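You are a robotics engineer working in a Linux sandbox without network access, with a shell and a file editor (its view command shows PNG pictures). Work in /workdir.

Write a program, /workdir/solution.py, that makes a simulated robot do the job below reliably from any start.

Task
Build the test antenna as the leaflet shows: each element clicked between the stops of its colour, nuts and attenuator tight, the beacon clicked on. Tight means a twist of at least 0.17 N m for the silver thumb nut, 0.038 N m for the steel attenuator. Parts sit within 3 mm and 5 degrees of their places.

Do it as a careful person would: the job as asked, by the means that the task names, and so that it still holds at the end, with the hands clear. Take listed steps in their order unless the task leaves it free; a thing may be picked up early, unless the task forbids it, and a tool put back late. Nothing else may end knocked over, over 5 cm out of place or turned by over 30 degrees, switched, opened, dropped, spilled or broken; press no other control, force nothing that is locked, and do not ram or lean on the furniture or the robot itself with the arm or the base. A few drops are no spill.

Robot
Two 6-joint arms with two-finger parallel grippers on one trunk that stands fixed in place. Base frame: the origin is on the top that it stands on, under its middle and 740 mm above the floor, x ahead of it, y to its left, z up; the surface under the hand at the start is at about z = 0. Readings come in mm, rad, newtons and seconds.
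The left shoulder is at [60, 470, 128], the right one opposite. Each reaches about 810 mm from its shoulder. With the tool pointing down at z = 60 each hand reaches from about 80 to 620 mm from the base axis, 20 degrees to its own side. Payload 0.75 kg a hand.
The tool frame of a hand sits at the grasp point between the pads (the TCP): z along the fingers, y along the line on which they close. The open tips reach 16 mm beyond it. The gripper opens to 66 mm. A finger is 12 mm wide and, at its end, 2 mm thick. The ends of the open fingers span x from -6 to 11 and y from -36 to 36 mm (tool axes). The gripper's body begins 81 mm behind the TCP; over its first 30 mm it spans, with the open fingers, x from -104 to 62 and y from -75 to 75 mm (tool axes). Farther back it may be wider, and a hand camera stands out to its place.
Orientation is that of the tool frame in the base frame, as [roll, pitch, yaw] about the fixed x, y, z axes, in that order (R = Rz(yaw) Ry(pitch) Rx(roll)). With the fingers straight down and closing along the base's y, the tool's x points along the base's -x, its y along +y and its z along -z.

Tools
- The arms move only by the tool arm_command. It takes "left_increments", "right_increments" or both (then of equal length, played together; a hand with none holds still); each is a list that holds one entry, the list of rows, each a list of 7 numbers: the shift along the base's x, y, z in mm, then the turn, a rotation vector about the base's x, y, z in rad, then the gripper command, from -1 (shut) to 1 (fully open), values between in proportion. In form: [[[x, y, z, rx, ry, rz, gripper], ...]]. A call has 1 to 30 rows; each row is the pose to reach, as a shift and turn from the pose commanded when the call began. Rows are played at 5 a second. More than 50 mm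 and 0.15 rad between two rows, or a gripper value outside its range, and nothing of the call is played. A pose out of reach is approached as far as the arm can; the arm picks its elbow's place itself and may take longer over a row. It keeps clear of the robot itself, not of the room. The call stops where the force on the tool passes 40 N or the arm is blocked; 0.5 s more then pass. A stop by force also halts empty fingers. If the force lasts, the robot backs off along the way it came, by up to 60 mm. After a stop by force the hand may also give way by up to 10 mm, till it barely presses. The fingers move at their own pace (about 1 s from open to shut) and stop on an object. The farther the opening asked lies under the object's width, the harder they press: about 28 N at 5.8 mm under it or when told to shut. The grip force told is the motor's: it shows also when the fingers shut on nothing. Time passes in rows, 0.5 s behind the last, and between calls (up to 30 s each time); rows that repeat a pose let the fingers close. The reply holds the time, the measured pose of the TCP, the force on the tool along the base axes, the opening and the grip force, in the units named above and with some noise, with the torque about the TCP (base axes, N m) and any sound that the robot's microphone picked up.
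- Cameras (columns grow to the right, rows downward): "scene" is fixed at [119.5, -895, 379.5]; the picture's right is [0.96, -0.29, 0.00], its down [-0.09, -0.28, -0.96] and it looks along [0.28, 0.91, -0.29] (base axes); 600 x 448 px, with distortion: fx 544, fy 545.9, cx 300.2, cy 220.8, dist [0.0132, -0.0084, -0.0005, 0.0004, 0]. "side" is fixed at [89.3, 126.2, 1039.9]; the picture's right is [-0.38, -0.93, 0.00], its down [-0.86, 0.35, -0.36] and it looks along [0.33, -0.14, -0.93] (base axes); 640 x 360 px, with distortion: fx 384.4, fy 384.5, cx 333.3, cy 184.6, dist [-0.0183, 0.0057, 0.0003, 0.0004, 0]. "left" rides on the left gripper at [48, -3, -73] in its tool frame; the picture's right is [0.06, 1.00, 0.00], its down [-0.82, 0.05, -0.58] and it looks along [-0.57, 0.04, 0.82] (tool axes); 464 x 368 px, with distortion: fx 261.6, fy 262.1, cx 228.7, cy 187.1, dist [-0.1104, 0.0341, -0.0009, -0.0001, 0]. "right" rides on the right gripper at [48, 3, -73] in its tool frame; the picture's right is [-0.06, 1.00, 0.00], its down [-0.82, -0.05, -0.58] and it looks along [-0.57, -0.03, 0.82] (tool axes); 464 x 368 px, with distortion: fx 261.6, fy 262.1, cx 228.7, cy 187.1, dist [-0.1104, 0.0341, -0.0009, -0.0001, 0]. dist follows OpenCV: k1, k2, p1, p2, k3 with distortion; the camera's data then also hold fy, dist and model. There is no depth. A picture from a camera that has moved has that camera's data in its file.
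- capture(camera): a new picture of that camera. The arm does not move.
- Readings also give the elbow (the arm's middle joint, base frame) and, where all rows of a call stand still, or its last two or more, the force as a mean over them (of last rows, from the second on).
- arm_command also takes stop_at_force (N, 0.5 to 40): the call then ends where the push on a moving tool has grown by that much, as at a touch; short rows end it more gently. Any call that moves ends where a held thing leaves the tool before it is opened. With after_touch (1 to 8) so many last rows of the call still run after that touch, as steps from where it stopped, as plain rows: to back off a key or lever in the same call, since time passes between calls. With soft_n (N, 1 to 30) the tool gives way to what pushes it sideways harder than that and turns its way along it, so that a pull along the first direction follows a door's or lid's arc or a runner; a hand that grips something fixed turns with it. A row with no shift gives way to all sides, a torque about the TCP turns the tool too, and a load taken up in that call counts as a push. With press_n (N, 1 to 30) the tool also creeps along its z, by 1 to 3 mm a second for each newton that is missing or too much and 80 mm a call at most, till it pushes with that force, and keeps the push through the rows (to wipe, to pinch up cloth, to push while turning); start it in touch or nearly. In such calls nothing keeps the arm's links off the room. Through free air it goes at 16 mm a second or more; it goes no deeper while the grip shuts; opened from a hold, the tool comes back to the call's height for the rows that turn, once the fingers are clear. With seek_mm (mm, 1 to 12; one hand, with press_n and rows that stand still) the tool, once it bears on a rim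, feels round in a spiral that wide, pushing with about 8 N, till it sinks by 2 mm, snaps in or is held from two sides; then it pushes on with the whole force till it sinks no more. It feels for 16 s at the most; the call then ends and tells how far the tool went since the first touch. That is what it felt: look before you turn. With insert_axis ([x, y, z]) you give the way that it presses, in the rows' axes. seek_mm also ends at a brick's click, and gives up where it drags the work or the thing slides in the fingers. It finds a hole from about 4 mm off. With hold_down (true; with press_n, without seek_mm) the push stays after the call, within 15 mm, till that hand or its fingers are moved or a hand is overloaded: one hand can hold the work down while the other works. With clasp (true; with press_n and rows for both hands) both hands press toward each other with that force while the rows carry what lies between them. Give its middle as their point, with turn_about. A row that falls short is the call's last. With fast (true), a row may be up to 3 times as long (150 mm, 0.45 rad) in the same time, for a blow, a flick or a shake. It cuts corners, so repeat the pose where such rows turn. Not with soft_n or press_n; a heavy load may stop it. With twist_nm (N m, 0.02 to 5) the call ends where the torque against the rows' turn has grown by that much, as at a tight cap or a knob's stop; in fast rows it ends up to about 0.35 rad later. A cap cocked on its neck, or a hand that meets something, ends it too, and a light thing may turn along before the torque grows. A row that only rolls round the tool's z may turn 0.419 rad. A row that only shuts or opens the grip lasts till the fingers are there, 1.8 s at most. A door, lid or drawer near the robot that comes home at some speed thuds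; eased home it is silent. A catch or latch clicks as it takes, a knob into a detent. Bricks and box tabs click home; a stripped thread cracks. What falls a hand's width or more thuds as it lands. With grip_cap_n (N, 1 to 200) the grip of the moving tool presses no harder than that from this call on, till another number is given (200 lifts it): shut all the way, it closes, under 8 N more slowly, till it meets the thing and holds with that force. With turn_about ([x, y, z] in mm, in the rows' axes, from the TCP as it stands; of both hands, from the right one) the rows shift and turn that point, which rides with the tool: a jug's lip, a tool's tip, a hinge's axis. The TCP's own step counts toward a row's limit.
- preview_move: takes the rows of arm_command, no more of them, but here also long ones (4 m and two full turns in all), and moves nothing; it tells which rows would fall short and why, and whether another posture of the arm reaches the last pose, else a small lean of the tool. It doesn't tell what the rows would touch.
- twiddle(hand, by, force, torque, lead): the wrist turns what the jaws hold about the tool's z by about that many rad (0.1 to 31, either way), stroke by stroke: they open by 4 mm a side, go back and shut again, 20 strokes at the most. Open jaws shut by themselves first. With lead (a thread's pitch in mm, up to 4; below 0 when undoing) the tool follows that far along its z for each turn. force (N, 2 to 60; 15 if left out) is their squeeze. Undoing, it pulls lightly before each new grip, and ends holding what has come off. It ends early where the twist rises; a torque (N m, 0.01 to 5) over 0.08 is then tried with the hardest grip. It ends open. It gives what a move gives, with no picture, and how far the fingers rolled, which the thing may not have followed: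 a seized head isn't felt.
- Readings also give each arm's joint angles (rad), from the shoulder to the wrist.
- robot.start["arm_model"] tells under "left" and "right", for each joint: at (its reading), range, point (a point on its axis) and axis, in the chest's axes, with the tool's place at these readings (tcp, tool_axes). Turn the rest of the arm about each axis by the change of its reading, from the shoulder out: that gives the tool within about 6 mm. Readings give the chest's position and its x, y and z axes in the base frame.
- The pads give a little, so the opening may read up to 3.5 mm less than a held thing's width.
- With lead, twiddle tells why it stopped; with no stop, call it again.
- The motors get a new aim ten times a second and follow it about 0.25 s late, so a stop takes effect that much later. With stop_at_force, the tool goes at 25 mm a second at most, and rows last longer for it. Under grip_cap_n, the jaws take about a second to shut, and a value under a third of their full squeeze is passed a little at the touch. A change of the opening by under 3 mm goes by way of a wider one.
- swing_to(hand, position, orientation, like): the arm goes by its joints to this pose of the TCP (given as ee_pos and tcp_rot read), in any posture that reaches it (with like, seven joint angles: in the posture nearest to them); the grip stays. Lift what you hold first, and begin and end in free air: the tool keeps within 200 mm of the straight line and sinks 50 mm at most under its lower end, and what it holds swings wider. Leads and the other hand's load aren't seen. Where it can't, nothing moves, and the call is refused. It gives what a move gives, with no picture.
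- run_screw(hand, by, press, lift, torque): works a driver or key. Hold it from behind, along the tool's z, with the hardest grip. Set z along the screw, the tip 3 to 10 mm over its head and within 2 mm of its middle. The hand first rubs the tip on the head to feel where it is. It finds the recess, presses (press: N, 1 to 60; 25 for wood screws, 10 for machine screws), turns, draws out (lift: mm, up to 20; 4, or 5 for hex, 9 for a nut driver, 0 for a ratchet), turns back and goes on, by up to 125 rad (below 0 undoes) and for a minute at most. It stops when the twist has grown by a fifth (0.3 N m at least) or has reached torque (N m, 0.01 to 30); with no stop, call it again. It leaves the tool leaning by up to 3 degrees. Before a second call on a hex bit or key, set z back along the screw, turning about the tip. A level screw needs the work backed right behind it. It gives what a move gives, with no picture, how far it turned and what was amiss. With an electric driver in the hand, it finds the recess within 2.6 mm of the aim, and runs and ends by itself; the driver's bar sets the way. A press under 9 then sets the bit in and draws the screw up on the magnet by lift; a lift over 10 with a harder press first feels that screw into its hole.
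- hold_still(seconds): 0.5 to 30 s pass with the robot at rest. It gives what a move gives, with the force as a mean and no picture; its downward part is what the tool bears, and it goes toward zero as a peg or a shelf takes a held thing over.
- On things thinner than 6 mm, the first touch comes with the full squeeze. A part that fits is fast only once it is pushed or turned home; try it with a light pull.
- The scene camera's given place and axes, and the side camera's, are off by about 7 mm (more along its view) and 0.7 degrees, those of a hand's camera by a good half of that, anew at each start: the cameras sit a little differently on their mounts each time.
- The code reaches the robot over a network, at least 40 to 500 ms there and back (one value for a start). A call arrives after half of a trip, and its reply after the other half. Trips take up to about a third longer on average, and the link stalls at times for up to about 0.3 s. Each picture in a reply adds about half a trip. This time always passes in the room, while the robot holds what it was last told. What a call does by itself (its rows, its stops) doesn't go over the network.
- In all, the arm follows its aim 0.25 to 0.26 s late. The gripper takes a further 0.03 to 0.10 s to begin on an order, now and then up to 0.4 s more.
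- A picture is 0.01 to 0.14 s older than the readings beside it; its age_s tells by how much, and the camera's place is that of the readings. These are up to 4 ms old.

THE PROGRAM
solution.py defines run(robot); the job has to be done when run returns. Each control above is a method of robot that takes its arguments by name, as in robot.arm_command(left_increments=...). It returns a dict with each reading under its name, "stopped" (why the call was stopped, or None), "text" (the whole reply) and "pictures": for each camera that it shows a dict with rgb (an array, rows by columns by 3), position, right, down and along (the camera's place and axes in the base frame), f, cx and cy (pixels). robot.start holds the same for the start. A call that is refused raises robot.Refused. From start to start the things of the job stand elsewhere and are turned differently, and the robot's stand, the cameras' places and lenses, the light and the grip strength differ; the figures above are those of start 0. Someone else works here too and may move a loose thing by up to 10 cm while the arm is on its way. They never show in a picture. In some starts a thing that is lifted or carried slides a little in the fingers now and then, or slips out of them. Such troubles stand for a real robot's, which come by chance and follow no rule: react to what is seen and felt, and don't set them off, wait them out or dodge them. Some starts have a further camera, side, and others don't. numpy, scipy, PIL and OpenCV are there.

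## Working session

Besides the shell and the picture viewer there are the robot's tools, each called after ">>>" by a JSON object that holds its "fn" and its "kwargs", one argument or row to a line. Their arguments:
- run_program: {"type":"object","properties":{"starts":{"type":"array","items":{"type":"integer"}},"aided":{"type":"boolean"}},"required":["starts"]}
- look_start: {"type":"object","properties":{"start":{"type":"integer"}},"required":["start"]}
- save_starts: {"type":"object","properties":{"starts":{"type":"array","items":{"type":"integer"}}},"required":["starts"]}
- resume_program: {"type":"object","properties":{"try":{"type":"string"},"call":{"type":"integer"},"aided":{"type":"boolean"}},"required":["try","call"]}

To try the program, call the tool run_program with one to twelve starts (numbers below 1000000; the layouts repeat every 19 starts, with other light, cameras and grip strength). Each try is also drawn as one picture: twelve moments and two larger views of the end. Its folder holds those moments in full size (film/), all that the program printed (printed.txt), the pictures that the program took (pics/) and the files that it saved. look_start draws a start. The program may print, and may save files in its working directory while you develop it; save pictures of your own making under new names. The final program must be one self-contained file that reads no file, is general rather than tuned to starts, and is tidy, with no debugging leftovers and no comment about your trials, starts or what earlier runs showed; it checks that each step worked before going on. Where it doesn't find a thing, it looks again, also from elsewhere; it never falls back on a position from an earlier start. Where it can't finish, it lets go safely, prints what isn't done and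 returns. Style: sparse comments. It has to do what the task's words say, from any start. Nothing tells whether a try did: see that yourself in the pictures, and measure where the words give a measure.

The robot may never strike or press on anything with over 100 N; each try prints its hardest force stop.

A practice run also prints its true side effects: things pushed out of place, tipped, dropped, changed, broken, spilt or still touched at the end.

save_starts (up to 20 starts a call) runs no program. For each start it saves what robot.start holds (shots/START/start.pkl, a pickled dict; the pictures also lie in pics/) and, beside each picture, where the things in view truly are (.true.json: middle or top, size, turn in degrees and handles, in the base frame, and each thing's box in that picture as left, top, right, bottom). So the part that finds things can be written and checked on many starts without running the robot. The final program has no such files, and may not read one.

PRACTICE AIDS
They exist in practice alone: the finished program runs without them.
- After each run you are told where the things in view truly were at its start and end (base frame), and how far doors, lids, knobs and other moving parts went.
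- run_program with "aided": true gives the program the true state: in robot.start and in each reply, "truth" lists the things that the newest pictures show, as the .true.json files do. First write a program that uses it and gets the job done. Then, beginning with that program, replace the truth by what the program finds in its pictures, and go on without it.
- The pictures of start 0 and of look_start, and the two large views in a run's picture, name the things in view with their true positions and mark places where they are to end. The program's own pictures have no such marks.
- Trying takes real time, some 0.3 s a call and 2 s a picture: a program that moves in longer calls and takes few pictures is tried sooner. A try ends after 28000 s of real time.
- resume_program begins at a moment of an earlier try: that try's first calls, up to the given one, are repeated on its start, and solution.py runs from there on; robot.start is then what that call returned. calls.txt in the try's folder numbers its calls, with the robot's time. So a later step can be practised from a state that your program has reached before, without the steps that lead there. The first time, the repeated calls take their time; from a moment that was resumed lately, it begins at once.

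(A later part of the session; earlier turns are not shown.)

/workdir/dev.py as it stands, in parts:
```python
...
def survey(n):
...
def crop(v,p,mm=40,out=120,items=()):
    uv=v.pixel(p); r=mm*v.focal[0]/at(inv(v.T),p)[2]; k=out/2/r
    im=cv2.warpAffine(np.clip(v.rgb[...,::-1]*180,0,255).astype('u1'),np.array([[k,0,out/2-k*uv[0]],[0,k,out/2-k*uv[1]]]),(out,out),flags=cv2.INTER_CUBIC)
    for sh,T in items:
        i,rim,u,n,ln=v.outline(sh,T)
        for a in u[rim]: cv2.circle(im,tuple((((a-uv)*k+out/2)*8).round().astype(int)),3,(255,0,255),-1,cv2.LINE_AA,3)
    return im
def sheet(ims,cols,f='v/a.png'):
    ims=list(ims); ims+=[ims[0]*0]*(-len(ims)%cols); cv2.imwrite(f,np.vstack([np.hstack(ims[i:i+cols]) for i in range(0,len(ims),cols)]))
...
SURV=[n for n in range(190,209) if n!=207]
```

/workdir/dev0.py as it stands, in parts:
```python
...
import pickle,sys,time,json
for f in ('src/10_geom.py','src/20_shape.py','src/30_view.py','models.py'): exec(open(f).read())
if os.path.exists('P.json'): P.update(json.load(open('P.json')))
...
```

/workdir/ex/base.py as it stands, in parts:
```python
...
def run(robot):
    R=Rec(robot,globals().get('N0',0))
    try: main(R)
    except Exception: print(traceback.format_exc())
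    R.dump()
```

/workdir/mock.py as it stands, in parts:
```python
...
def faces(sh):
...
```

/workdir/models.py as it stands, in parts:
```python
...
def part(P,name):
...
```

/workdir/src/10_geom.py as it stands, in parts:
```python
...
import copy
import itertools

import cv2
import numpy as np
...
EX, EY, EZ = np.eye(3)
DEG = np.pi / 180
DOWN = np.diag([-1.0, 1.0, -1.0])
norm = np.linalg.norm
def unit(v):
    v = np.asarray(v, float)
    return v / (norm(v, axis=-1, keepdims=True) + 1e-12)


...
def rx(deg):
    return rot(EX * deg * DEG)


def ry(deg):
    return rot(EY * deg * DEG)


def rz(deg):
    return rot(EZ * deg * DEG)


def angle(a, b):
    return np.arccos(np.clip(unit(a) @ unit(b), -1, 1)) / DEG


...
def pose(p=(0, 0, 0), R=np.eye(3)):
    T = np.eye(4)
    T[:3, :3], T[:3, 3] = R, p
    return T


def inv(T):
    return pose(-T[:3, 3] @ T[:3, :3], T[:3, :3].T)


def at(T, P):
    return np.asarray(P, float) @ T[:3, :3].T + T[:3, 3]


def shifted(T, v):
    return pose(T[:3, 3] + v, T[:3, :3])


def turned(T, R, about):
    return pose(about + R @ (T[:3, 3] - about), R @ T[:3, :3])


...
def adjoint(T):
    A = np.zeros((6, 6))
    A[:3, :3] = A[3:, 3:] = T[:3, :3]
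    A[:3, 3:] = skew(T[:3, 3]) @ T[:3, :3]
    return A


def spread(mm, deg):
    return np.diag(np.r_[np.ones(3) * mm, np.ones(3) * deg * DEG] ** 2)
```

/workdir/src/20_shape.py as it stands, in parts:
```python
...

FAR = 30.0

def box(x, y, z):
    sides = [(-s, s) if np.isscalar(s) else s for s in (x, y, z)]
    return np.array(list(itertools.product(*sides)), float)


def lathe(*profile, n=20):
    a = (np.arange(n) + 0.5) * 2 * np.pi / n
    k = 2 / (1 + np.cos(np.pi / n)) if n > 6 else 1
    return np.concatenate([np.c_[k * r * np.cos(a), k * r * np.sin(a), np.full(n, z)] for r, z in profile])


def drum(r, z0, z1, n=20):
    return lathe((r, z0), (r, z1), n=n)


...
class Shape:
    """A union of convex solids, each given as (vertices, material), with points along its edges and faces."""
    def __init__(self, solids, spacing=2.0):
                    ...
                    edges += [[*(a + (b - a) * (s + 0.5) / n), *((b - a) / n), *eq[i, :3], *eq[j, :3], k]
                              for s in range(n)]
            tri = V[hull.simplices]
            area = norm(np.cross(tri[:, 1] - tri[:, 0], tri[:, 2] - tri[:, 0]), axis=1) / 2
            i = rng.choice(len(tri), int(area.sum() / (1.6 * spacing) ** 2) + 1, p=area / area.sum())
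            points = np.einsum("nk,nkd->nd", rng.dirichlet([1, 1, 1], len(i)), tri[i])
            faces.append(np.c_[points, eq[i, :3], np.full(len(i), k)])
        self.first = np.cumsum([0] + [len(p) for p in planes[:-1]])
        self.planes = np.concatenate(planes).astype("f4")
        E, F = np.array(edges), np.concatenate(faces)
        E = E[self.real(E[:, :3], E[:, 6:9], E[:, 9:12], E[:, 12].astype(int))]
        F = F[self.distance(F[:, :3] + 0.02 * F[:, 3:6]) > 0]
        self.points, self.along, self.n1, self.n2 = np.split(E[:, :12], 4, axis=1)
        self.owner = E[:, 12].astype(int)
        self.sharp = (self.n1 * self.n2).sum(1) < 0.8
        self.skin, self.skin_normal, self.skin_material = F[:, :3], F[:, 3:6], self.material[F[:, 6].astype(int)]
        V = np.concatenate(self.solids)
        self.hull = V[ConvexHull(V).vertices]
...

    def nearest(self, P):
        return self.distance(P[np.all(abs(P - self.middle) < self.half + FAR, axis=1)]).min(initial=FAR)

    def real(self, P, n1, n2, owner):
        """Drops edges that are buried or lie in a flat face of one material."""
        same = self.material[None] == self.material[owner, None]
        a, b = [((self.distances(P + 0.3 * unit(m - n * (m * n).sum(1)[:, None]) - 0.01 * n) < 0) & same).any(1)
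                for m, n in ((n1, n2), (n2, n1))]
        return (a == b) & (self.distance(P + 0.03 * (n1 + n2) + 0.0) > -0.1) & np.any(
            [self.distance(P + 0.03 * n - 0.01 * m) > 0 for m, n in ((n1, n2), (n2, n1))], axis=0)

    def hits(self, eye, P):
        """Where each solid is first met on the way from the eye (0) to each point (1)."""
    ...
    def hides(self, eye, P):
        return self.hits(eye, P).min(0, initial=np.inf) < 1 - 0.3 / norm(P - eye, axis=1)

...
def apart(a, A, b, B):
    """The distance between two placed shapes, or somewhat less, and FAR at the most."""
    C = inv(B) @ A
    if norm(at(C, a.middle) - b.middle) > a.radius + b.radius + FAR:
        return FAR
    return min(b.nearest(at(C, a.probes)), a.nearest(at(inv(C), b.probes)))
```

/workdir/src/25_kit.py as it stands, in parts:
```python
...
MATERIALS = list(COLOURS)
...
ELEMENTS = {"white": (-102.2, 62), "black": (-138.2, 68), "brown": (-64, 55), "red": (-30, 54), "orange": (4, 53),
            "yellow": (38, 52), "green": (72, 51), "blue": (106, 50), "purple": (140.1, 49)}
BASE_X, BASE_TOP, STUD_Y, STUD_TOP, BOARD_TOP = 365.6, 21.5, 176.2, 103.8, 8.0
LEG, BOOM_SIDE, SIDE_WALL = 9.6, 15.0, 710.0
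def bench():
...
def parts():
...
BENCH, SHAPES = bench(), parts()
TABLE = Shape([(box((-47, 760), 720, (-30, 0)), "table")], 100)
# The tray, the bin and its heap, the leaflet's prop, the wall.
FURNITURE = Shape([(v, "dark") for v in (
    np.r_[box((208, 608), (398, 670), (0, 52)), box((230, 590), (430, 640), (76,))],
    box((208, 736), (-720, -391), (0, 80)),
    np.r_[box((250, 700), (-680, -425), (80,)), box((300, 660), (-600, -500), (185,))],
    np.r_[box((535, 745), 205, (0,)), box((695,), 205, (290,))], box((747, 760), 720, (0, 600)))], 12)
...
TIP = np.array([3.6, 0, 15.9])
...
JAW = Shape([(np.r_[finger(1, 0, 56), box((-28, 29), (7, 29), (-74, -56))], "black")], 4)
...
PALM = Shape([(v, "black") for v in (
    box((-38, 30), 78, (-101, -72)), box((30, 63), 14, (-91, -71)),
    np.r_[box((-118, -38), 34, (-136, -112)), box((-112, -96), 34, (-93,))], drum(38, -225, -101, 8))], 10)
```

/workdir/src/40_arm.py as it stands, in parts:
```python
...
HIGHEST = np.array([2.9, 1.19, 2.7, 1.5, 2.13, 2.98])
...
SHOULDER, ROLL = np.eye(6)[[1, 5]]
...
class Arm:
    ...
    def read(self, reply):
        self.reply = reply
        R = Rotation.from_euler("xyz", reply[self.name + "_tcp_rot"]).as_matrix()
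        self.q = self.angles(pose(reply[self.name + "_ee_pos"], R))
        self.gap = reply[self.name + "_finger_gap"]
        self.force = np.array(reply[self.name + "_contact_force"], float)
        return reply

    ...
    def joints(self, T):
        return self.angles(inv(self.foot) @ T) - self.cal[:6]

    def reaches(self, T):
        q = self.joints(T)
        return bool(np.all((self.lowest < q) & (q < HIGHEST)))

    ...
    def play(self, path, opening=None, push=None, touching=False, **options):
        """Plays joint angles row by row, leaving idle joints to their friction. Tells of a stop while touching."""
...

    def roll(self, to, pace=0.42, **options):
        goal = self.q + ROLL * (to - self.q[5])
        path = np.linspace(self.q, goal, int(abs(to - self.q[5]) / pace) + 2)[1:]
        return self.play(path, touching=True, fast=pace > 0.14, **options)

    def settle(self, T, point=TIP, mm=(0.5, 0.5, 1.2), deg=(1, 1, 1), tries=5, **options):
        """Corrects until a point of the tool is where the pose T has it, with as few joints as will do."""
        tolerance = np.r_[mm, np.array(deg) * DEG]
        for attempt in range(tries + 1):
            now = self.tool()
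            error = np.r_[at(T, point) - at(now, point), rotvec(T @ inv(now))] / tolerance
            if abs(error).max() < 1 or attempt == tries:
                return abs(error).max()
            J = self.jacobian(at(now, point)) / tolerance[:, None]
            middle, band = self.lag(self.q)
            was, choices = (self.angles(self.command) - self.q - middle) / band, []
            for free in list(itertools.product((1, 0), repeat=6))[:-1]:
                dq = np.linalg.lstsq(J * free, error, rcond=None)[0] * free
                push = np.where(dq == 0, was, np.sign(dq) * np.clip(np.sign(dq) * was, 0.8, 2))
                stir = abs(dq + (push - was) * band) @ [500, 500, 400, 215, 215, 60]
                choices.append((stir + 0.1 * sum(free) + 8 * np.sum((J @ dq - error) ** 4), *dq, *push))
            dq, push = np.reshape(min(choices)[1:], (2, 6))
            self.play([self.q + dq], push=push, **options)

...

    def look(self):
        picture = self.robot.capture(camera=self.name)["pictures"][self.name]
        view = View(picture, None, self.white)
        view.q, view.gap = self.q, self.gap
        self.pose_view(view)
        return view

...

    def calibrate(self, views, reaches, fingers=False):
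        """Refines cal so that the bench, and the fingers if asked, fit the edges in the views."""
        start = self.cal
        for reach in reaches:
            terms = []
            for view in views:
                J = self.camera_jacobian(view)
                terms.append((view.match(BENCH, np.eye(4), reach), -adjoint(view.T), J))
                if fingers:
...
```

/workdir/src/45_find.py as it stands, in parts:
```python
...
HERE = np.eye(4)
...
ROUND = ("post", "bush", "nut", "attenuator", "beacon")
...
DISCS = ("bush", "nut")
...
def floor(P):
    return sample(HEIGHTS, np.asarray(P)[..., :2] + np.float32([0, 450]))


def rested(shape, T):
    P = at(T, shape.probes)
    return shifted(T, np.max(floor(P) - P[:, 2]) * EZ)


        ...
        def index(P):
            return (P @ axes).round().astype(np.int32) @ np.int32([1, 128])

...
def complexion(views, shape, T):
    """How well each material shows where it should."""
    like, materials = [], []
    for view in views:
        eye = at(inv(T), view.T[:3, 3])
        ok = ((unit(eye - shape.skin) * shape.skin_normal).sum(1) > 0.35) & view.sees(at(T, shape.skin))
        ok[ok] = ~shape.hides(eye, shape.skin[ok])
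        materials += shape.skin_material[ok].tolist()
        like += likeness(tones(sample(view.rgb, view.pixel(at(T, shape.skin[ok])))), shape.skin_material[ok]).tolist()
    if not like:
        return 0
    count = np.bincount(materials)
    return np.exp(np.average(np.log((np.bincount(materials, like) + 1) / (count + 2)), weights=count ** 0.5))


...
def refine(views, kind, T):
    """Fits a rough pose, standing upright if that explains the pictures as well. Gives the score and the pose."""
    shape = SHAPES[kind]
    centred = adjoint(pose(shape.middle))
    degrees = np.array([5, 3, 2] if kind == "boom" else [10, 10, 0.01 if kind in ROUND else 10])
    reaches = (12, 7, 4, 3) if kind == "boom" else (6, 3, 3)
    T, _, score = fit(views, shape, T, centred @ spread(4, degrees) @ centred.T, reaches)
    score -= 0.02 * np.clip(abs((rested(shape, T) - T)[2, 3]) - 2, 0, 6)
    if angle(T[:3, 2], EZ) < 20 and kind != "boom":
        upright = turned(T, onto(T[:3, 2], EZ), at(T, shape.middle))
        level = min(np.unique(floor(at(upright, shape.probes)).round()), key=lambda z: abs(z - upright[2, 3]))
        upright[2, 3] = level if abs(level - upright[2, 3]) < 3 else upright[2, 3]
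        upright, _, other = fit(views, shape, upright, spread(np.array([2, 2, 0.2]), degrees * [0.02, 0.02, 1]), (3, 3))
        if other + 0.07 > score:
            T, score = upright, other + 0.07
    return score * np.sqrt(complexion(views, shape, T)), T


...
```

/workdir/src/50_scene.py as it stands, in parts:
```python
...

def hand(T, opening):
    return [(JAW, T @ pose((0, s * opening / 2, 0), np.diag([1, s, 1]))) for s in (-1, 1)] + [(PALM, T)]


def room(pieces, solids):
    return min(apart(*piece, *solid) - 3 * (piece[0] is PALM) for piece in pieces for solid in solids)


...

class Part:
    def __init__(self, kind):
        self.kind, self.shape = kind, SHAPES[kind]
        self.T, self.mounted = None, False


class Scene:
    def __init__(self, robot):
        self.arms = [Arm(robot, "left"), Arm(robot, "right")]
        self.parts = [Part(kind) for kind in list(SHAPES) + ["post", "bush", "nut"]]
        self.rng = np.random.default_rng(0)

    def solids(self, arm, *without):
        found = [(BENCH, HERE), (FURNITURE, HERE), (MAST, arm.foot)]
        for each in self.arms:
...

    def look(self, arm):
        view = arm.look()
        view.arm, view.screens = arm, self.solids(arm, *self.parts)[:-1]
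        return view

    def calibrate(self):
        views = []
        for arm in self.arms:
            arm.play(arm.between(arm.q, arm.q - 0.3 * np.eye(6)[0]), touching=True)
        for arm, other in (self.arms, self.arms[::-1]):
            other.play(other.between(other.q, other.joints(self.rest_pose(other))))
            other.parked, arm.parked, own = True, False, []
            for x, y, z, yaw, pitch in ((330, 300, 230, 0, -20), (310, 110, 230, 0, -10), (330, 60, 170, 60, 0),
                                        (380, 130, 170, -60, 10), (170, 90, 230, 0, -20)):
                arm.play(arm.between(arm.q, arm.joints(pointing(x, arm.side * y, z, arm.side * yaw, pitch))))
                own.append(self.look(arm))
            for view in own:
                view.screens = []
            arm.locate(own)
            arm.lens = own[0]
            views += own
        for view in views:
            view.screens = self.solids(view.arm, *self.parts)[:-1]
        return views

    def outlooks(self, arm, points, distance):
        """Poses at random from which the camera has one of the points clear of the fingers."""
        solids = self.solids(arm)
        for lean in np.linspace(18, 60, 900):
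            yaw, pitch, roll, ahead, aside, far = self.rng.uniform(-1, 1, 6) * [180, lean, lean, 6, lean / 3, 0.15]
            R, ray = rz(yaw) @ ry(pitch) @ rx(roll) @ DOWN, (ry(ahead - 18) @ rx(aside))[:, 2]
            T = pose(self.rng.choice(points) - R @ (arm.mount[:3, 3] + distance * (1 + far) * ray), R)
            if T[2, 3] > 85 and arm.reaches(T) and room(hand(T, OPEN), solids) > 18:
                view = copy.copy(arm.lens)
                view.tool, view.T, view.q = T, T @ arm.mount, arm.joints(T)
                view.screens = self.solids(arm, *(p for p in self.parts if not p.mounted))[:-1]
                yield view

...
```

```bash
cd /workdir && cut -c1-170 runs/012_start17/printed.txt | sed -n 1,34p; echo; cut -c1-170 runs/013_start17/printed.txt | head -5;  cut -c1-170 runs/021_start17/printed.txt | head -60
```

```text
boom seen [272.45  -0.26  15.49] [  0.08   0.15 -89.89] score 0.92
  over [ 3.32 -0.76 14.58]
  near [-1.36 -0.39 -0.04]
  settled 6 0.78 [-0.22 -0.29 -0.02]
  gap 14.2 32.8 {} [ 0.08  0.1  -0.11]
  in hand shut [ 3.44 -0.07 17.89] axis [0.33 0.22] moved [0.11 0.1  0.11] score 0.87
  gap 14.2
  in hand hover [ 3.43 -0.1  17.89] axis [0.35 0.27] moved [-0.01 -0.04  0.  ] score 0.86
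   174 hover t206 [ 0.59 -1.78 13.35] lean [-0.06  0.62] F [1.1 1.5 3.4] M [-0.08, 0.15, 0.03] gap 14.2 {}
       ends [ 1.5  -1.8  11.45] [-0.33 -1.77 15.25]
bench [-0.42  0.08  0.09  0.07  0.04  0.13] 0.7624466096657805
   180 settled 6 t211 [ 0.12 -0.12  4.19] lean [0.19 0.33] F [-4.2 -4.3 -2. ] M [0.13, -0.21, -0.03] gap 14.2 {}
       ends [ 0.55 -0.12  3.05] [-0.31 -0.11  5.34]
   181 1 t212 [-1.04 -1.26 -2.03] lean [0.5  0.17] F [ 8.7 10.7  0.9] M [-0.35, 0.12, -0.03] gap 14.2 {}
       ends [-1.81 -1.27 -2.67] [-0.27 -1.26 -1.4 ]
   182 -3 t213 [ 0.59 -1.15 -1.72] lean [-0.31 -0.08] F [8.5 8.5 0.3] M [-0.03, 0.19, 0.06] gap 14.2 {}
       ends [ 0.83 -1.15 -1.6 ] [ 0.35 -1.15 -1.84]
   183 -8 t215 [-0.77  0.84 -7.14] lean [-0.31 -0.2 ] F [1.2 0.2 2.9] M [-0.16, 0.18, 0.02] gap 14.2 {}
       ends [-0.98  0.84 -6.65] [-0.55  0.84 -7.63]
  in hand in [ 3.41 -0.08 17.86] axis [0.51 0.24] moved [-0.02  0.02 -0.04] score 0.86
   185 -15 t216 [ -1.25   0.5  -14.64] lean [ 0.2  -0.46] F [0.4 1.1 2.5] M [-0.2, 0.09, 0.0] gap 14.2 {}
       ends [ -1.2    0.49 -13.33] [ -1.3    0.5  -15.95]
   186 -23 t217 [  0.12  -0.48 -22.35] lean [ 0.02 -0.07] F [-0.1  0.2  2.4] M [0.06, 0.04, 0.04] gap 14.2 {}
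       ends [  0.41  -0.48 -22.24] [ -0.17  -0.48 -22.46]
   open 27.1 {}
    {}
  truth (array([366.,   0.,  89.]), -90.0, 0)
SAVED boom 191
nut seen [294.8  235.86   8.08] [-0.08 -0.33 -0.  ] score 0.81
  over [-0.36 -1.01 13.89]
  near [-0.2  -0.15  2.19]
  settled 1 0.94 [ 0.01 -0.14 -1.13]
  gap 24.3 32.5 {} [-0.31  0.99 -1.05]
  in hand shut [ 3.03  0.29 18.13] axis [-1.19 -1.34] moved [ 0.37  0.69 -0.61] score 0.80

   210 -2 t245 [ 1.16 -0.95 -0.03] lean [-0.01  0.24] F [-8.2  9.6 -0.2] M [-0.11, -0.1, -0.01] gap 23.8 {}
   211 -4 t246 [ 1.62 -1.44 -0.91] lean [-0.24  0.47] F [ 6.9 -9.  12.8] M [0.17, 0.24, 0.0] gap 23.7 {}
   212 first t251 [-1.69  0.88 -3.35] lean [-0.67  0.66] F [-7.9 12.7  0.6] M [-0.38, -0.04, 0.01] gap 23.7 {}
   219 back 4 t260 [-0.65 -0.72  0.88] q5 2.799 F [-6.5 10.  -1.8] Mz 0.006 gap 33.9 0.1 []
   220 shut t262 [-0.35  0.04 -0.53] q5 2.801 F [-6.   9.2 -0.1] Mz -0.000 gap 23.6 8.0 []
   436 0.6 t531 [0.94 1.33 5.67] q5 -0.185 F [ 6.4 11.1 11.4] Mz -0.012 gap 12.4 33.4 []
   437 1 t532 [0.2  1.11 5.57] q5 -0.350 F [ -8.  -10.6   0.2] Mz 0.056 gap 12.4 32.9 []
   438 1.2 t533 [-0.15  1.11  5.35] q5 -0.517 F [-0.1  0.1  7.2] Mz 0.038 gap 12.4 33.6 []
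   439 1.4 t534 [-0.25  0.96  5.37] q5 -0.685 F [ 2.6  4.7 10.9] Mz 0.047 gap 12.4 32.8 []
   440 1.6 t535 [-0.6   0.74  5.27] q5 -0.853 F [ -7.6 -10.7   5.1] Mz -0.001 gap 12.4 32.7 []
   441 0 t536 [-0.63  0.6   5.61] q5 -1.018 F [ 9.9 15.6  8.1] Mz 0.035 gap 12.4 32.8 []
[366.23 102.27 119.17] 0.8219577995114253
[365.82 102.81 117.76] 0.821222055919306
beacon seen [450.26 -59.15   7.88] [ 0.12 -0.   -0.  ] score 0.12
  over [ 4.71 -6.7  14.92]
  near [ 2.68 -4.86  1.93]
  settled 5 0.99 [ 0.29 -0.43 -0.45]
  gap 0.0 19.8 {} [ 0.4  -1.81 -0.09]
  in hand shut [ 8.62  0.99 36.22] axis [-24.78   0.67] moved [-1.79  0.31 -0.13] score 0.12
  gap 0.0
  in hand hover [ 7.   -0.25 36.11] axis [-24.61   0.33] moved [-1.62 -1.23 -0.11] score 0.09
  target [-0.2  -0.43  0.16] 0.81
   469 10 [2.26 0.33 9.24] [ 0.88 -0.47] F [6.3 9.9 2.9] gap 0.0 []
   470 4 [ 1.8  -0.95  3.71] [ 0.55 -0.06] F [ 8.1 10.9  2.4] gap 0.0 []
   471 -1 [ 0.9  -1.19 -2.18] [ 0.55 -0.06] F [7.7 9.9 1.8] gap 0.0 []
   472 -3 [ 0.53 -0.58 -2.66] [ 0.47 -0.22] F [1.1 1.  0. ] gap 0.0 []
   473 -5 [ 0.78 -0.3  -5.46] [ 0.47 -0.22] F [0.  1.6 3.8] gap 0.0 []
   474 -7 [ 1.38 -1.07 -5.54] [0.36 0.04] F [1.9 1.8 2.5] gap 0.0 []
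   475 -9 [ 0.73 -1.1  -8.17] [0.52 0.05] F [3.8 5.4 3.8] gap 0.0 []
   476 -11 [ 0.44 -0.95 -9.95] [ 0.44 -0.04] F [3.4 4.8 2.3] gap 0.0 []
  in hand on [ 5.55  0.52 36.08] axis [-24.21   0.66] moved [-1.45  0.76 -0.03] score 0.25
   open 33.9 {}
    {}
[366.98 103.29 146.38] 0.12685766294503822
(array([365., 102., 105.]), 91.0, 0)
```

```bash
cd /workdir && cat > ed.py <<'E'
def sub(f,a,b):
    f='/workdir/src/'+f if '/' not in f and f[0].isdigit() else f
    s=open(f).read(); assert s.count(a)==1,(f,s.count(a),a); open(f,'w').write(s.replace(a,b))
def cut(f,a,b,new):
    f='/workdir/src/'+f if '/' not in f and f[0].isdigit() else f
    s=open(f).read(); assert s.count(a)==1,(f,s.count(a),a); i=s.index(a); j=s.index(b,i) if b else len(s); open(f,'w').write(s[:i]+new+s[j:])
E
python3 - <<'E'
from ed import *
sub('10_geom.py','import itertools\n','import itertools\nfrom collections import namedtuple\n')
sub('10_geom.py','''def spread(mm, deg):
    return np.diag(np.r_[np.ones(3) * mm, np.ones(3) * deg * DEG] ** 2)
''','''def spread(mm, deg, frame=np.eye(4)):
    return adjoint(frame) @ np.diag(np.r_[np.ones(3) * mm, np.ones(3) * deg * DEG] ** 2) @ adjoint(frame).T
''')
sub('25_kit.py','TABLE = Shape(','STUD = Shape([(drum(2.9, -30, -13.3, 12), "steel"), (lathe((2.9, -13.3), (2.9, -2), (1.4, 0), n=12), "metal")], 1)\nTABLE = Shape(')
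sub('45_find.py','''        ok[ok] = ~shape.hides(eye, shape.skin[ok])
        materials''','''        ok &= (shape.skin_material != MATERIALS.index("metal")) | (shape.skin_normal @ T[2, :3] > 0.5)
        ok[ok] = ~shape.hides(eye, shape.skin[ok])
        materials''')
sub('45_find.py','"""How well each material shows where it should."""','"""How well each material shows where it should, but for metal walls, which mirror the bench."""')
sub('45_find.py','''    centred = adjoint(pose(shape.middle))
''','')
sub('45_find.py','centred @ spread(4, degrees) @ centred.T','spread(4, degrees, pose(shape.middle))')
sub('45_find.py','''- 2, 0, 6)
''','''- 2, 0, 6)
    score -= 0.1 * (kind in DISCS and abs(T[2, 2]) < 0.6)
''')
cut('40_arm.py','    def roll(','    def settle','''    def roll(self, to, pace=0.42, sink=0.0, **options):
        q = self.joints(shifted(self.tool(), -sink * EZ))
        path = np.linspace(q, q + ROLL * (to - q[5]), int(abs(to - q[5]) / pace) + 2)[1:]
        return self.play(path, touching=True, fast=pace > 0.14, **options)

''')
cut('50_scene.py','class Part:','class Scene','')
sub('50_scene.py','[Part(kind) for kind in list(SHAPES) + ["post", "bush", "nut"]]','leaflet()')
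cut('50_scene.py','    def look(self','    def calibrate','''    def look(self, arm):
        view = arm.look()
        view.arm, view.screens = arm, self.screens(arm)
        return view

    def screens(self, arm):
        return self.solids(arm, *(part for part in self.parts if not part.mounted))[:-1]

''')
sub('50_scene.py','view.screens = self.solids(view.arm, *self.parts)[:-1]','view.screens = self.screens(view.arm)')
sub('50_scene.py','view.screens = self.solids(arm, *(p for p in self.parts if not p.mounted))[:-1]','view.screens = self.screens(arm)')
sub('50_scene.py','''def room(pieces, solids):
    return min(apart(*piece, *solid) - 3 * (piece[0] is PALM) for piece in pieces for solid in solids)
''','''def gaps(pieces, solids):
    return np.array([apart(*piece, *solid) - 3 * (piece[0] is PALM) for piece in pieces for solid in solids])


def room(pieces, solids):
    return gaps(pieces, solids).min()
''')
E
cat > src/47_parts.py <<'E'
# ---------------------------------------------------------------- the leaflet's steps, and ways to hold each part

SCREWS = ("nut", "attenuator")
# Per kind, the sides to hold it by: direction, height of the fingertips, width, and the steepest grasp that can mount it.
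SIDES = {"post": [(0, 35, 19.8, 35)], "bush": [(0, 3, 24, 35)], "boom": [(0, 2, 15, 24), (180, 2, 15, 24)],
         "nut": [(0, 4, 24.6, 0)], "attenuator": [(0, 10, 13.6, 0)], "beacon": [(0, 19, 21.4, 35)],
         "white": [(90, 18, 21.8, 35), (0, 24.7, 20, -1), (0, 4, 22.6, -1)]}
ELEMENT_SIDES = [(90, 18.5, 13.6, 35), (0, 19.5, 13.6, -1), (0, 4, 22.6, -1)]
Grasp = namedtuple("Grasp", "tool width pitch mounts")


class Part:
    """seat is its place on the part that bears it, and lead the way from where they first meet to that place."""

    def __init__(self, kind, bearer, seat, lead):
        self.kind, self.shape, self.bearer, self.seat, self.lead = kind, SHAPES[kind], bearer, seat, lead
        self.name = kind + " element" * (kind in ELEMENTS)
        self.T, self.last_seen, self.mounted = None, None, False

    def goal(self):
        if self.bearer is None:
            return self.seat
        return (self.bearer.T if self.bearer.mounted else self.bearer.goal()) @ self.seat

    def middle(self):
        return at(self.T, self.shape.middle)

    def lose(self):
        self.last_seen, self.T, self.mounted = self.middle(), None, False

    def twins(self, T):
        """The poses that look and serve the same as T."""
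        yaws = range(0, 360, 15 if self.kind in ROUND else 360 if self.kind == "boom" else 180)
        flips = (0, 180) if self.kind in ("post", "bush") else (0,)
        return [T @ turned(HERE, rx(flip) @ rz(yaw), self.shape.middle) for flip in flips for yaw in yaws]

    def grasps(self):
        for yaw, height, width, steepest in SIDES.get(self.kind, ELEMENT_SIDES):
            for pitch in {s * p for s in (-1, 1) for p in (0, 12, 24, 35, 45, 55, 72, 90, 110, 125, 135, 145, 165)}:
                R = rz(yaw) @ ry(-pitch) @ DOWN
                tip = (height + 5 * abs(np.sin(pitch * DEG))) * EZ + R[:, 2] * [3, 3, 0]
                tool = pose(tip - R @ (TIP * [0.2, 1, 1] if self.kind in SCREWS and not pitch else TIP), R)
                if room(hand(tool, width + 3), [(self.shape, HERE)]) > 0.8:
                    yield Grasp(tool, width, abs(pitch), abs(pitch) <= steepest)


def leaflet():
    def pair(kind, z):
        return [Part(kind, None, pose((BASE_X, s * STUD_Y, z)), STUD_TOP - z) for s in (1, -1)]

    boom = Part("boom", None, pose((BASE_X, 0, 79.5), rz(-90)), STUD_TOP - 79.5)
    elements = [Part(colour, boom, pose((x, 0, BOOM_SIDE - LEG)), LEG) for colour, (x, _) in ELEMENTS.items()]
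    attenuator = Part("attenuator", elements[0], pose(32.6 * EZ), 6.4)
    return [*pair("post", BASE_TOP), *pair("bush", 67.5), boom, *pair("nut", 94.5), *elements, attenuator,
            Part("beacon", attenuator, pose(27 * EZ), 7)]


E
cat > src/60_plan.py <<'E'
# ---------------------------------------------------------------- planning grasps

STANDOFF, LIFT, STEEPEST = 36.0, 20.0, 56 * DEG
Stance = namedtuple("Stance", "cost arm grasp tool opening")
Route = namedtuple("Route", "cost pick place mounts")
NO_STANCE, NO_ROUTE = Stance(np.inf, *[None] * 4), Route(np.inf, None, None, False)


def cheapest(options, default):
    return min(options, key=lambda option: option.cost, default=default)


def backed(T, mm):
    return T @ pose(-mm * EZ)


def hover(part, T):
    """From a tool pose that seats a part: where the camera sees both the part and its place."""
    return shifted(T, (part.lead + 14) * EZ - 20 * (part.kind != "boom") * unit(T[:3, 0] * [1, 1, 0]))


def stance(arm, part, grasp, T, solids, mounting=False):
    """The best way for an arm to have a part at T in this grasp."""
    def strain(way):
        q = np.array([arm.joints(X) for X in way])
        margin = np.minimum(q - arm.lowest, HIGHEST - q).min(0)
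        return np.exp(-margin / 0.07).sum() * 3 + 3 * (1 + way[0][2, 2]) if margin.min() > 0.01 else np.inf

    tools = [X for X in (twin @ grasp.tool for twin in part.twins(T)) if -X[2, 2] > np.cos(STEEPEST)]
    ways = [[X, shifted(X, (part.lead + 4) * EZ), hover(part, X)] if mounting else
            [X, backed(X, 15), backed(X, STANDOFF), shifted(X, LIFT * EZ)] for X in tools if arm.reaches(X)]
    best = NO_STANCE
    for cost, way in sorted(((strain(way), way) for way in ways), key=lambda option: option[0]):
        for spare, risk in ((18, 0), (12, 0.4), (8, 1.5)):
            if cost + risk < best.cost - 0.2:
                free = np.min([gaps(hand(X, grasp.width + spare), solids) for X in way], axis=0)
                crowding = 5 * np.exp(-free / 3).sum()
                if free.min() > 1.2 and cost + risk + crowding < best.cost:
                    best = Stance(cost + risk + crowding, arm, grasp, way[0], grasp.width + spare)
    return best


class Planner:
    def __init__(self, scene):
        self.scene = scene

    def antenna(self, part):
        """What will stand on the base by the time that a part is due."""
        earlier = self.scene.parts[:self.scene.parts.index(part)]
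        return [(other.shape, other.goal()) for other in earlier if not other.mounted]

    def picks(self, part, more=()):
        for arm in self.scene.arms:
            solids = self.scene.solids(arm, part) + list(more)
            if room([(part.shape, shifted(part.T, LIFT * EZ))], solids) > 0:
                for grasp in part.grasps():
                    pick = stance(arm, part, grasp, part.T, solids)
                    if pick.arm:
                        yield pick._replace(cost=pick.cost + min(grasp.pitch, 45) / 30)

    def mount(self, arm, part, grasp):
        if not grasp.mounts:
            return NO_STANCE
        place = stance(arm, part, grasp, part.goal(), self.scene.solids(arm, part) + self.antenna(part), True)
        return place._replace(cost=place.cost + (grasp.pitch / 22) ** 2)

    def direct(self, part, picks):
        places = ((pick, self.mount(pick.arm, part, pick.grasp)) for pick in picks)
        return cheapest((Route(pick.cost + place.cost, pick, place, True) for pick, place in places), NO_ROUTE)

    def free_places(self, part, tilt):
        scene = self.scene
        solids = scene.solids(scene.arms[0], part)[1:-1] + self.antenna(part)
        for x, y, yaw in scene.rng.uniform([120, -290, 0], [480, 290, 360], (1500, 3)):
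            R = rz(yaw) @ ry(tilt)
            T = rested(part.shape, pose([x, y, 0] - R @ part.shape.middle, R))
            ground = floor(at(T, part.shape.hull)[:, None] + box(8, 8, (0,)))
            if np.ptp(ground) < 1 and apart(part.shape, shifted(T, 9 * EZ), BENCH, HERE) > 8:
                if room([(part.shape, T)], solids) > 16:
                    yield T

    def relay(self, part, picks):
        """A place to set the part down: upright and ready for the arm that can mount it, or else nearer to that."""
        scene, best = self.scene, NO_ROUTE
        now = {arm: scene.solids(arm, part) for arm in scene.arms}
        mounts = [cheapest((self.mount(arm, part, grasp) for grasp in part.grasps()), NO_STANCE) for arm in scene.arms]
        for tilt in (0, 90, 180):
            apt = sorted((pick for pick in picks if abs(pick.grasp.pitch - tilt) * DEG < STEEPEST), key=lambda p: p.cost)
            for T in itertools.islice(self.free_places(part, tilt), (40 if part.kind in ROUND else 150) * bool(apt)):
                onward = min([14] + [m.cost + stance(m.arm, part, m.grasp, T, now[m.arm] + self.antenna(part)).cost
                                     for m in mounts if m.arm and not tilt])
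                onward += 3 + tilt / 20 + norm((T - part.T)[:2, 3]) / 400
                for pick in apt[:8]:
                    if pick.cost + onward < best.cost:
                        place = stance(pick.arm, part, pick.grasp, T, now[pick.arm])
                        best = cheapest([best, Route(pick.cost + place.cost + onward, pick, place, False)], None)
            if best.pick:
                break
        return best

    def route(self, part, picks):
        direct = self.direct(part, picks)
        if direct.cost < cheapest(picks, NO_STANCE).cost + 6:
            return direct
        return cheapest([NO_ROUTE, direct, self.relay(part, picks)], None)


E
cat > t10.py <<'E'
from dev import *
from multiprocessing import Pool
def load(n):
    S,V,tr,cl=survey(n); F=pickle.load(open(f'v/found{n}.pkl','rb')); S.parts=leaflet()
    for k,sc,T in sorted(F,key=lambda f:-f[2][1,3]): [p for p in S.parts if p.kind==k and p.T is None][0].T=T
    return S
def one(n):
    S=load(n); P=Planner(S); t0=time.time(); out=''
    for p in S.parts:
        if p.T is None: continue
        s=''
        if p.kind=='boom':
            for o in S.parts[5:]:
                if o.T is not None and apart(o.shape,o.T,SHAPES['boom'],shifted(p.goal(),-60*EZ))<FAR or abs(o.T[0,3]-BASE_X)<100 and abs(o.T[1,3])<220:
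                    a=cheapest(P.picks(o),NO_STANCE).cost; b=cheapest(P.picks(o,P.antenna(o)),NO_STANCE).cost
                    if b>a+2: out+='{%s %.0f>%.0f} '%(o.kind[:3],a,b)
        for k in range(4):
            r=P.route(p,list(P.picks(p)))
            if not r.pick or r.cost==np.inf: s+='NONE'; break
            s+='%s%d/%.0f/%.0f'%(r.pick.arm.name[0].upper(),r.pick.grasp.pitch,r.pick.cost,r.place.cost)
            if r.mounts: break
            s+='>'; p.T=r.place.tool@inv(r.pick.grasp.tool)
        if '>' in s or r.cost>4: out+=p.kind[:3]+':'+s+' '
        p.T=p.goal(); p.mounted=True
    return '%d %.0fs %s'%(n%19,time.time()-t0,out)
if __name__=='__main__':
    for s in Pool(2).imap(one,[int(a) for a in sys.argv[1:]] or SURV): print(s,flush=True)
E
timeout 200 python3 t8.py 194 203; timeout 370 python3 t10.py 190 192 193 196
```

```text
194 86s bus 69[!e174 T0/0 y-53]|nut 57[!e332 T79/0 y59]
203 68s 
0 180s bus:L0/4/0 bus:R12/6/1 {att 1>5} whi:L35/1/5 bla:R0/0/0>L0/0/3 bro:R12/1/3 yel:L0/1/0>R0/0/3 blu:L0/0/0>R0/0/3 pur:NONE att:L45/5/1>L0/0/0 
2 177s bus:L0/8/0 bus:R0/7/0 bla:R12/2/4 bro:R35/2/6 red:L0/0/0>R0/0/3 yel:R12/2/3 blu:L0/0/0>R0/0/3 pur:R24/1/5 att:R0/4/1 
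```

```bash
cd /workdir && cat > t9.py <<'E'
from t10 import *
import cProfile,pstats
S=load(190); P=Planner(S)
p=S.parts[15]; print(p.kind,p.T[:3,3],angle(p.T[:3,2],EZ),p.T[:3,:3],[(q.kind,round(apart(p.shape,p.T,q.shape,q.T))) for q in S.parts if apart(p.shape,p.T,q.shape,q.T)<30], len(BENCH.probes),len(BENCH.planes),len(JAW.probes),len(PALM.probes),len(FURNITURE.probes))
print(gaps([(p.shape,shifted(p.T,LIFT*EZ))],S.solids(S.arms[0],p)))
cProfile.run('x=list(P.picks(S.parts[2])); print([(k.grasp.pitch,round(k.cost,1)) for k in x]); print(gaps(hand(x[0].tool,x[0].opening),S.solids(S.arms[0],S.parts[2])).reshape(3,-1).round())','/tmp/p')
pstats.Stats('/tmp/p').sort_stats('tottime').print_stats(7)
E
python3 t9.py | cut -c1-170 | grep -v '^$'
```

```text
purple [498.   116.22   5.21] 40.37264550833158 [[-0.55 -0.64  0.54]
 [ 0.84 -0.41  0.36]
 [-0.    0.65  0.76]] [('purple', -7)] 2755 335 235 537 1761
[ 9.57 19.81 30.   30.   30.   30.   30.   30.   30.   30.   30.   30.   30.   30.   30.   30.   30.   30.   30.   30.   30.   30.   17.86]
[(0, np.float64(4.0)), (12, np.float64(4.4)), (145, np.float64(6.7)), (24, np.float64(5.1)), (35, np.float64(6.0)), (165, np.float64(2.9)), (45, np.float64(8.9)), (165, n
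[[ 3. 28. 30. 30. 30. 30. 30. 30. 30. 30. 30. 30. 30. 30. 30. 30. 30. 30. 30. 30. 30. 30. 11.]
 [ 3. 27. 30. 30. 30. 30. 30. 30. 30. 30. 30. 30. 30. 30. 30. 30. 30. 30. 24. 30. 30. 30. 11.]
 [27. 19. 27. 27. 27. 27. 27. 27. 27. 27. 27. 27. 27. 27. 27. 27. 27. 27. 27. 27. 27. 27. 27.]]
Tue Dec 22 16:24:45 2026    /tmp/p
         7727539 function calls (7727467 primitive calls) in 18.850 seconds
   Ordered by: internal time
   List reduced from 123 to 7 due to restriction <7>
   ncalls  tottime  percall  cumtime  percall filename:lineno(function)
   114892    4.629    0.000    4.629    0.000 {method 'reduceat' of 'numpy.ufunc' objects}
   349881    2.284    0.000    2.284    0.000 {method 'reduce' of 'numpy.ufunc' objects}
   114892    1.978    0.000   11.482    0.000 /workdir/src/20_shape.py:72(nearest)
   402197    1.957    0.000    2.045    0.000 /workdir/src/10_geom.py:68(at)
   114892    1.753    0.000    6.499    0.000 /workdir/src/20_shape.py:66(distances)
   287305    1.084    0.000   18.118    0.000 /workdir/src/20_shape.py:101(apart)
   347163    0.972    0.000    2.254    0.000 /workdir/src/10_geom.py:64(inv)
```

```bash
cd /workdir && python3 - <<'E'
from ed import *
sub('20_shape.py','FAR = 30.0','FAR = 22.0')
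cut('20_shape.py','    def nearest(','    def real','''    def nearest(self, P):
        least = FAR
        for i in np.flatnonzero(((self.bounds[:, 0] < P.max(0) + FAR) & (self.bounds[:, 1] > P.min(0) - FAR)).all(1)):
            least = min(least, (self.faces[i][:, :3] @ P.T + self.faces[i][:, 3:]).max(0).min())
        return least

    def around(self, other, T):
        """The points of another shape, placed at T in this one's axes, that may be near it."""
        away = other.probes - (self.middle - T[:3, 3]) @ T[:3, :3]
        return at(T, other.probes[np.einsum("ij,ij->i", away, away) < (self.radius + FAR) ** 2])

''')
sub('20_shape.py','''        self.planes = np.concatenate(planes).astype("f4")
''','''        self.faces, self.planes = planes, np.concatenate(planes).astype("f4")
        self.bounds = np.array([(V.min(0), V.max(0)) for V in self.solids])
''')
cut('20_shape.py','    C = inv(B) @ A\n',None,'''    if norm(at(A, a.middle) - at(B, b.middle)) > a.radius + b.radius + FAR:
        return FAR
    C = inv(B) @ A
    pairs = (b, b.around(a, C)), (a, a.around(b, inv(C)))
    return min((shape.nearest(P) for shape, P in pairs if len(P)), default=FAR)


''')
sub('47_parts.py','''None, None, False

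''','''None, None, False
        self.grasps = list(grasps(kind))

''')
cut('47_parts.py','\n    def grasps(self)','\n\ndef leaflet','')
sub('47_parts.py','class Part:','''def grasps(kind):
    pitches = (12, 24, 35, 45, 55, 72, 90) + (() if kind in REVERSIBLE else (110, 125, 135, 145, 165))
    for pitch in [0] + [s * p for p in pitches for s in (1, -1)]:
        for yaw, height, width, steepest in SIDES.get(kind, ELEMENT_SIDES):
            R = rz(yaw) @ ry(-pitch) @ DOWN
            tip = (height + 5 * abs(np.sin(pitch * DEG))) * EZ + R[:, 2] * [3, 3, 0]
            tool = pose(tip - R @ (TIP * [0.2, 1, 1] if kind in SCREWS and not pitch else TIP), R)
            if min(apart(*piece, SHAPES[kind], HERE) for piece in hand(tool, width + 3)) > 0.8:
                yield Grasp(tool, width, abs(pitch), abs(pitch) <= steepest)


class Part:''')
sub('47_parts.py','SCREWS = ("nut", "attenuator")','SCREWS, REVERSIBLE = ("nut", "attenuator"), ("post", "bush")')
sub('47_parts.py','self.kind in ("post", "bush") else','self.kind in REVERSIBLE else')
cut('50_scene.py','def hand(','def gaps','')
open('src/25_kit.py','a').write('''def hand(T, opening):
    return [(JAW, T @ pose((0, s * opening / 2, 0), np.diag([1, s, 1]))) for s in (-1, 1)] + [(PALM, T)]


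''')
cut('60_plan.py','    best = NO_STANCE\n','class Planner','''    best = NO_STANCE
    for cost, way in sorted(((strain(way), way) for way in ways), key=lambda option: option[0]):
        for spare, risk in ((18, 0), (12, 0.4), (8, 1.5)):
            crowding = 0
            for X, weight in zip([shifted(way[0], 5 * EZ)] + way, [5, 0.5, 5, 5, 5]):
                if cost + risk + crowding > best.cost - 0.7 or cost + crowding == np.inf:
                    break
                free = gaps(hand(X, grasp.width + spare), solids)
                crowding = max(crowding, weight * np.exp(-free / 3).sum() if free.min() > 1.2 else np.inf)
            else:
                best = cheapest([best, Stance(cost + risk + crowding, arm, grasp, way[0], grasp.width + spare)], None)
    return best


''')
sub('60_plan.py','''                for grasp in part.grasps():
                    pick = stance(arm, part, grasp, part.T, solids)
                    if pick.arm:
                        yield pick._replace(cost=pick.cost + min(grasp.pitch, 45) / 30)''','')
cut('60_plan.py','    def picks(','    def mount','''    def picks(self, part, more=()):
        solids = {arm: self.scene.solids(arm, part) + list(more) for arm in self.scene.arms}
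        for grasp, arm in itertools.product(part.grasps, solids):
            if room([(part.shape, shifted(part.T, LIFT * EZ))], solids[arm]) > 0:
                pick = stance(arm, part, grasp, part.T, solids[arm])
                if pick.arm:
                    yield pick._replace(cost=pick.cost + min(grasp.pitch, 45) / 30)

''')
cut('60_plan.py','    def direct(','    def free_places','')
cut('60_plan.py','    def route(',None,'''    def route(self, part, picks):
        best, tried = NO_ROUTE, []
        for pick in picks:
            place = self.mount(pick.arm, part, pick.grasp)
            best = cheapest([best, Route(pick.cost + place.cost, pick, place, True)], None)
            if best.cost < min(6, (pick.grasp.pitch / 18) ** 2):
                return best
            tried.append(pick)
        return cheapest([best, self.relay(part, tried)], None)


''')
sub('60_plan.py','for grasp in part.grasps())','for grasp in part.grasps)')
sub('60_plan.py','def free_places(self, part, tilt)','def free_places(self, part, attitude)')
sub('60_plan.py','R = rz(yaw) @ ry(tilt)','R = rz(yaw) @ attitude')
cut('60_plan.py','        for tilt in (0, 90, 180):','                for pick in apt','''        for attitude in [ry(0), ry(90)] + [ry(180)] * bool(part.T[2, 2] < -0.3) + [part.T[:3, :3]]:
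            twins = part.twins(pose(R=attitude))
            apt = [pick for pick in sorted(picks, key=lambda option: option.cost)
                   if any(-(twin @ pick.grasp.tool)[2, 2] > np.cos(STEEPEST) for twin in twins)]
            for T in itertools.islice(self.free_places(part, attitude), (40 if part.kind in ROUND else 150) * bool(apt)):
                onward = min([14] + [m.cost + stance(m.arm, part, m.grasp, T, now[m.arm] + self.antenna(part)).cost
                                     for m in mounts if m.arm])
                onward += 3 + norm((T - part.T)[:2, 3]) / 400
''')
E
timeout 570 python3 t10.py
```

```text
0 35s {att 1>4} whi:L35/2/4 bla:R0/0/0>L0/0/2 yel:L0/1/0>R0/0/2 blu:L0/0/0>R0/0/2 pur:L72/5/1>R0/1/2 att:L45/4/1>L0/0/1 
1 39s pos:L35/2/4 bla:R0/0/0>L0/0/2 bro:R0/0/0>L0/0/1 ora:R12/1/3 gre:R24/2/1>R0/0/2 blu:L0/0/0>R0/0/2 pur:L0/0/0>R0/0/2 bea:L24/4/2 
2 39s bla:R12/2/3 bro:R35/2/5 red:L0/0/0>R0/0/2 yel:R12/2/2 blu:L0/0/0>R0/0/2 pur:R24/2/4 
3 42s bus:L24/3/2 {att 1>3} bla:R0/1/0>L0/0/2 red:L12/2/0>R0/0/2 yel:L0/0/0>R0/0/2 blu:R24/2/3 pur:L0/0/0>R0/0/2 att:R0/3/0>L0/0/1 
4 61s nut:NONE bla:R0/0/0>L0/0/2 red:L72/4/1>L55/4/2>R0/0/2 ora:R12/1/0>R0/0/2 yel:L0/1/0>R0/0/2 blu:L0/0/0>R0/0/2 att:R12/1/0>L0/0/1 
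5 48s bla:R0/1/0>L0/0/2 bro:R24/2/4 yel:L24/1/3 blu:L0/0/0>R0/0/2 att:L24/2/1>L0/0/1 bea:R0/0/0>L0/0/0 
6 43s bus:L24/4/2 {att 1>inf} bla:R0/0/0>L0/0/2 red:L12/2/2 yel:L0/0/0>R0/0/2 gre:NONE pur:L0/0/0>R0/0/2 att:NONE bea:R24/2/3 
7 43s {att 1>inf} bla:R0/0/0>L0/0/2 bro:R12/1/0>L0/0/1 red:L55/4/2>R0/0/2 yel:L0/0/0>R0/0/2 blu:L0/0/0>R0/0/2 pur:L12/1/0>R0/0/2 att:NONE 
8 32s bla:R0/0/0>L0/0/2 bro:R0/0/0>L0/0/1 ora:R0/1/0>L0/0/2 blu:NONE pur:L0/0/0>R0/0/2 bea:L24/4/2 
9 35s bla:R0/0/0>L0/0/2 red:L24/1/3 blu:L0/0/0>R0/0/2 pur:L0/0/0>R0/0/2 bea:L24/3/2 
10 41s bus:L24/3/2 {att 1>4} bla:R12/1/0>L0/0/2 yel:L0/0/0>R0/0/2 blu:L0/1/0>R0/0/2 pur:L0/0/0>R0/0/2 att:R35/3/1>L0/0/1 
11 48s pos:NONE {blu 0>inf} {att 1>4} bla:R0/1/0>L0/0/2 red:L12/1/3 ora:NONE yel:L0/0/0>R0/0/2 blu:NONE pur:L0/0/0>R0/0/2 att:L24/4/1>L0/0/1 
12 39s pos:L35/4/3 bla:R0/0/0>L0/0/2 bro:R24/1/3 ora:R35/2/5 yel:L24/2/3 blu:L0/0/0>R0/0/2 pur:L0/1/0>R0/0/2 bea:R35/2/4 
13 42s bla:R0/0/0>L0/0/2 bro:R0/0/0>L0/0/1 ora:R24/2/3 blu:L0/0/0>R0/0/2 pur:R24/1/4 att:L0/4/1 bea:R24/2/1>L0/0/0 
14 37s bla:R0/1/0>L0/0/2 ora:R0/0/0>L0/0/2 blu:L0/1/0>R0/0/2 pur:L12/1/0>R0/0/2 bea:L24/5/2 
15 62s bus:R35/4/4 {att 1>4} bla:R0/0/0>L0/0/2 red:L12/1/3 yel:L0/0/0>R0/0/2 blu:L12/1/0>R0/0/2 pur:L0/1/0>R0/0/2 att:R35/3/1>L0/0/1 
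16 28s whi:L35/2/4 bla:R12/1/3 red:L0/0/0>R0/0/2 yel:R24/2/1>R0/0/2 gre:R24/3/3 
18 30s bla:R12/1/3 red:L12/1/0>R0/0/2 yel:L12/1/0>R0/0/2 pur:L0/0/0>R0/0/2 
```

```bash
cd /workdir && cat > t9.py <<'E'
from t10 import *
I=[]
for n,k in ((196,'green'),(198,'blue'),(201,'post'),(201,'orange'),(194,'red')):
    S=load(n); P=Planner(S); _,V,tr,cl=survey(n)
    p=max([p for p in S.parts if p.kind==k],key=lambda p:-p.T[2,2]); print(n,k,p.middle(),'x',p.T[:3,0],'z',p.T[:3,2],[(q.kind,round(apart(p.shape,p.T,q.shape,q.T))) for q in S.parts if q is not p and apart(p.shape,p.T,q.shape,q.T)<FAR],'bench %.1f'%apart(p.shape,shifted(p.T,LIFT*EZ),BENCH,HERE))
    print('   ',[(x.arm.name[0],x.grasp.pitch,x.grasp.tool[0,1].round(),round(float(x.cost),1)) for x in P.picks(p)])
    W=min(cl,key=lambda c:norm(c[0]['centre']-p.middle()))[1]
    I+=[crop(v,p.middle(),55,270,[(p.shape,p.T)]) for v in W[:2]]
sheet(I,5)
E
python3 t9.py | cut -c1-270 | sed 's/np.float64//g'
```

```text
196 green [507.64  -5.71   6.52] x [ 0.02 -0.02 -1.  ] z [ 0.68  0.74 -0.  ] [] bench 7.9
    []
198 blue [509.74 152.55   7.  ] x [ 0.   -0.05 -1.  ] z [1.   0.07 0.  ] [] bench 5.9
    []
201 post [508.12  30.23  13.52] x [ 0.24  0.   -0.97] z [0.97 0.01 0.24] [] bench 4.6
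    []
201 orange [ 508.21 -200.99    6.8 ] x [-0.  0. -1.] z [ 0.99  0.13 -0.  ] [] bench 6.7
    []
194 red [194.66 213.45   8.14] x [ 0.03  0.07 -1.  ] z [-0.92 -0.39 -0.06] [] bench 13.8
    [('l', 55, (0.0), 6.0), ('r', 55, (0.0), 6.1), ('l', 72, (0.0), 3.6), ('r', 72, (0.0), 3.9), ('l', 72, (0.0), 3.6), ('r', 72, (0.0), 4.2), ('l', 125, (0.0), 4.3)]
```

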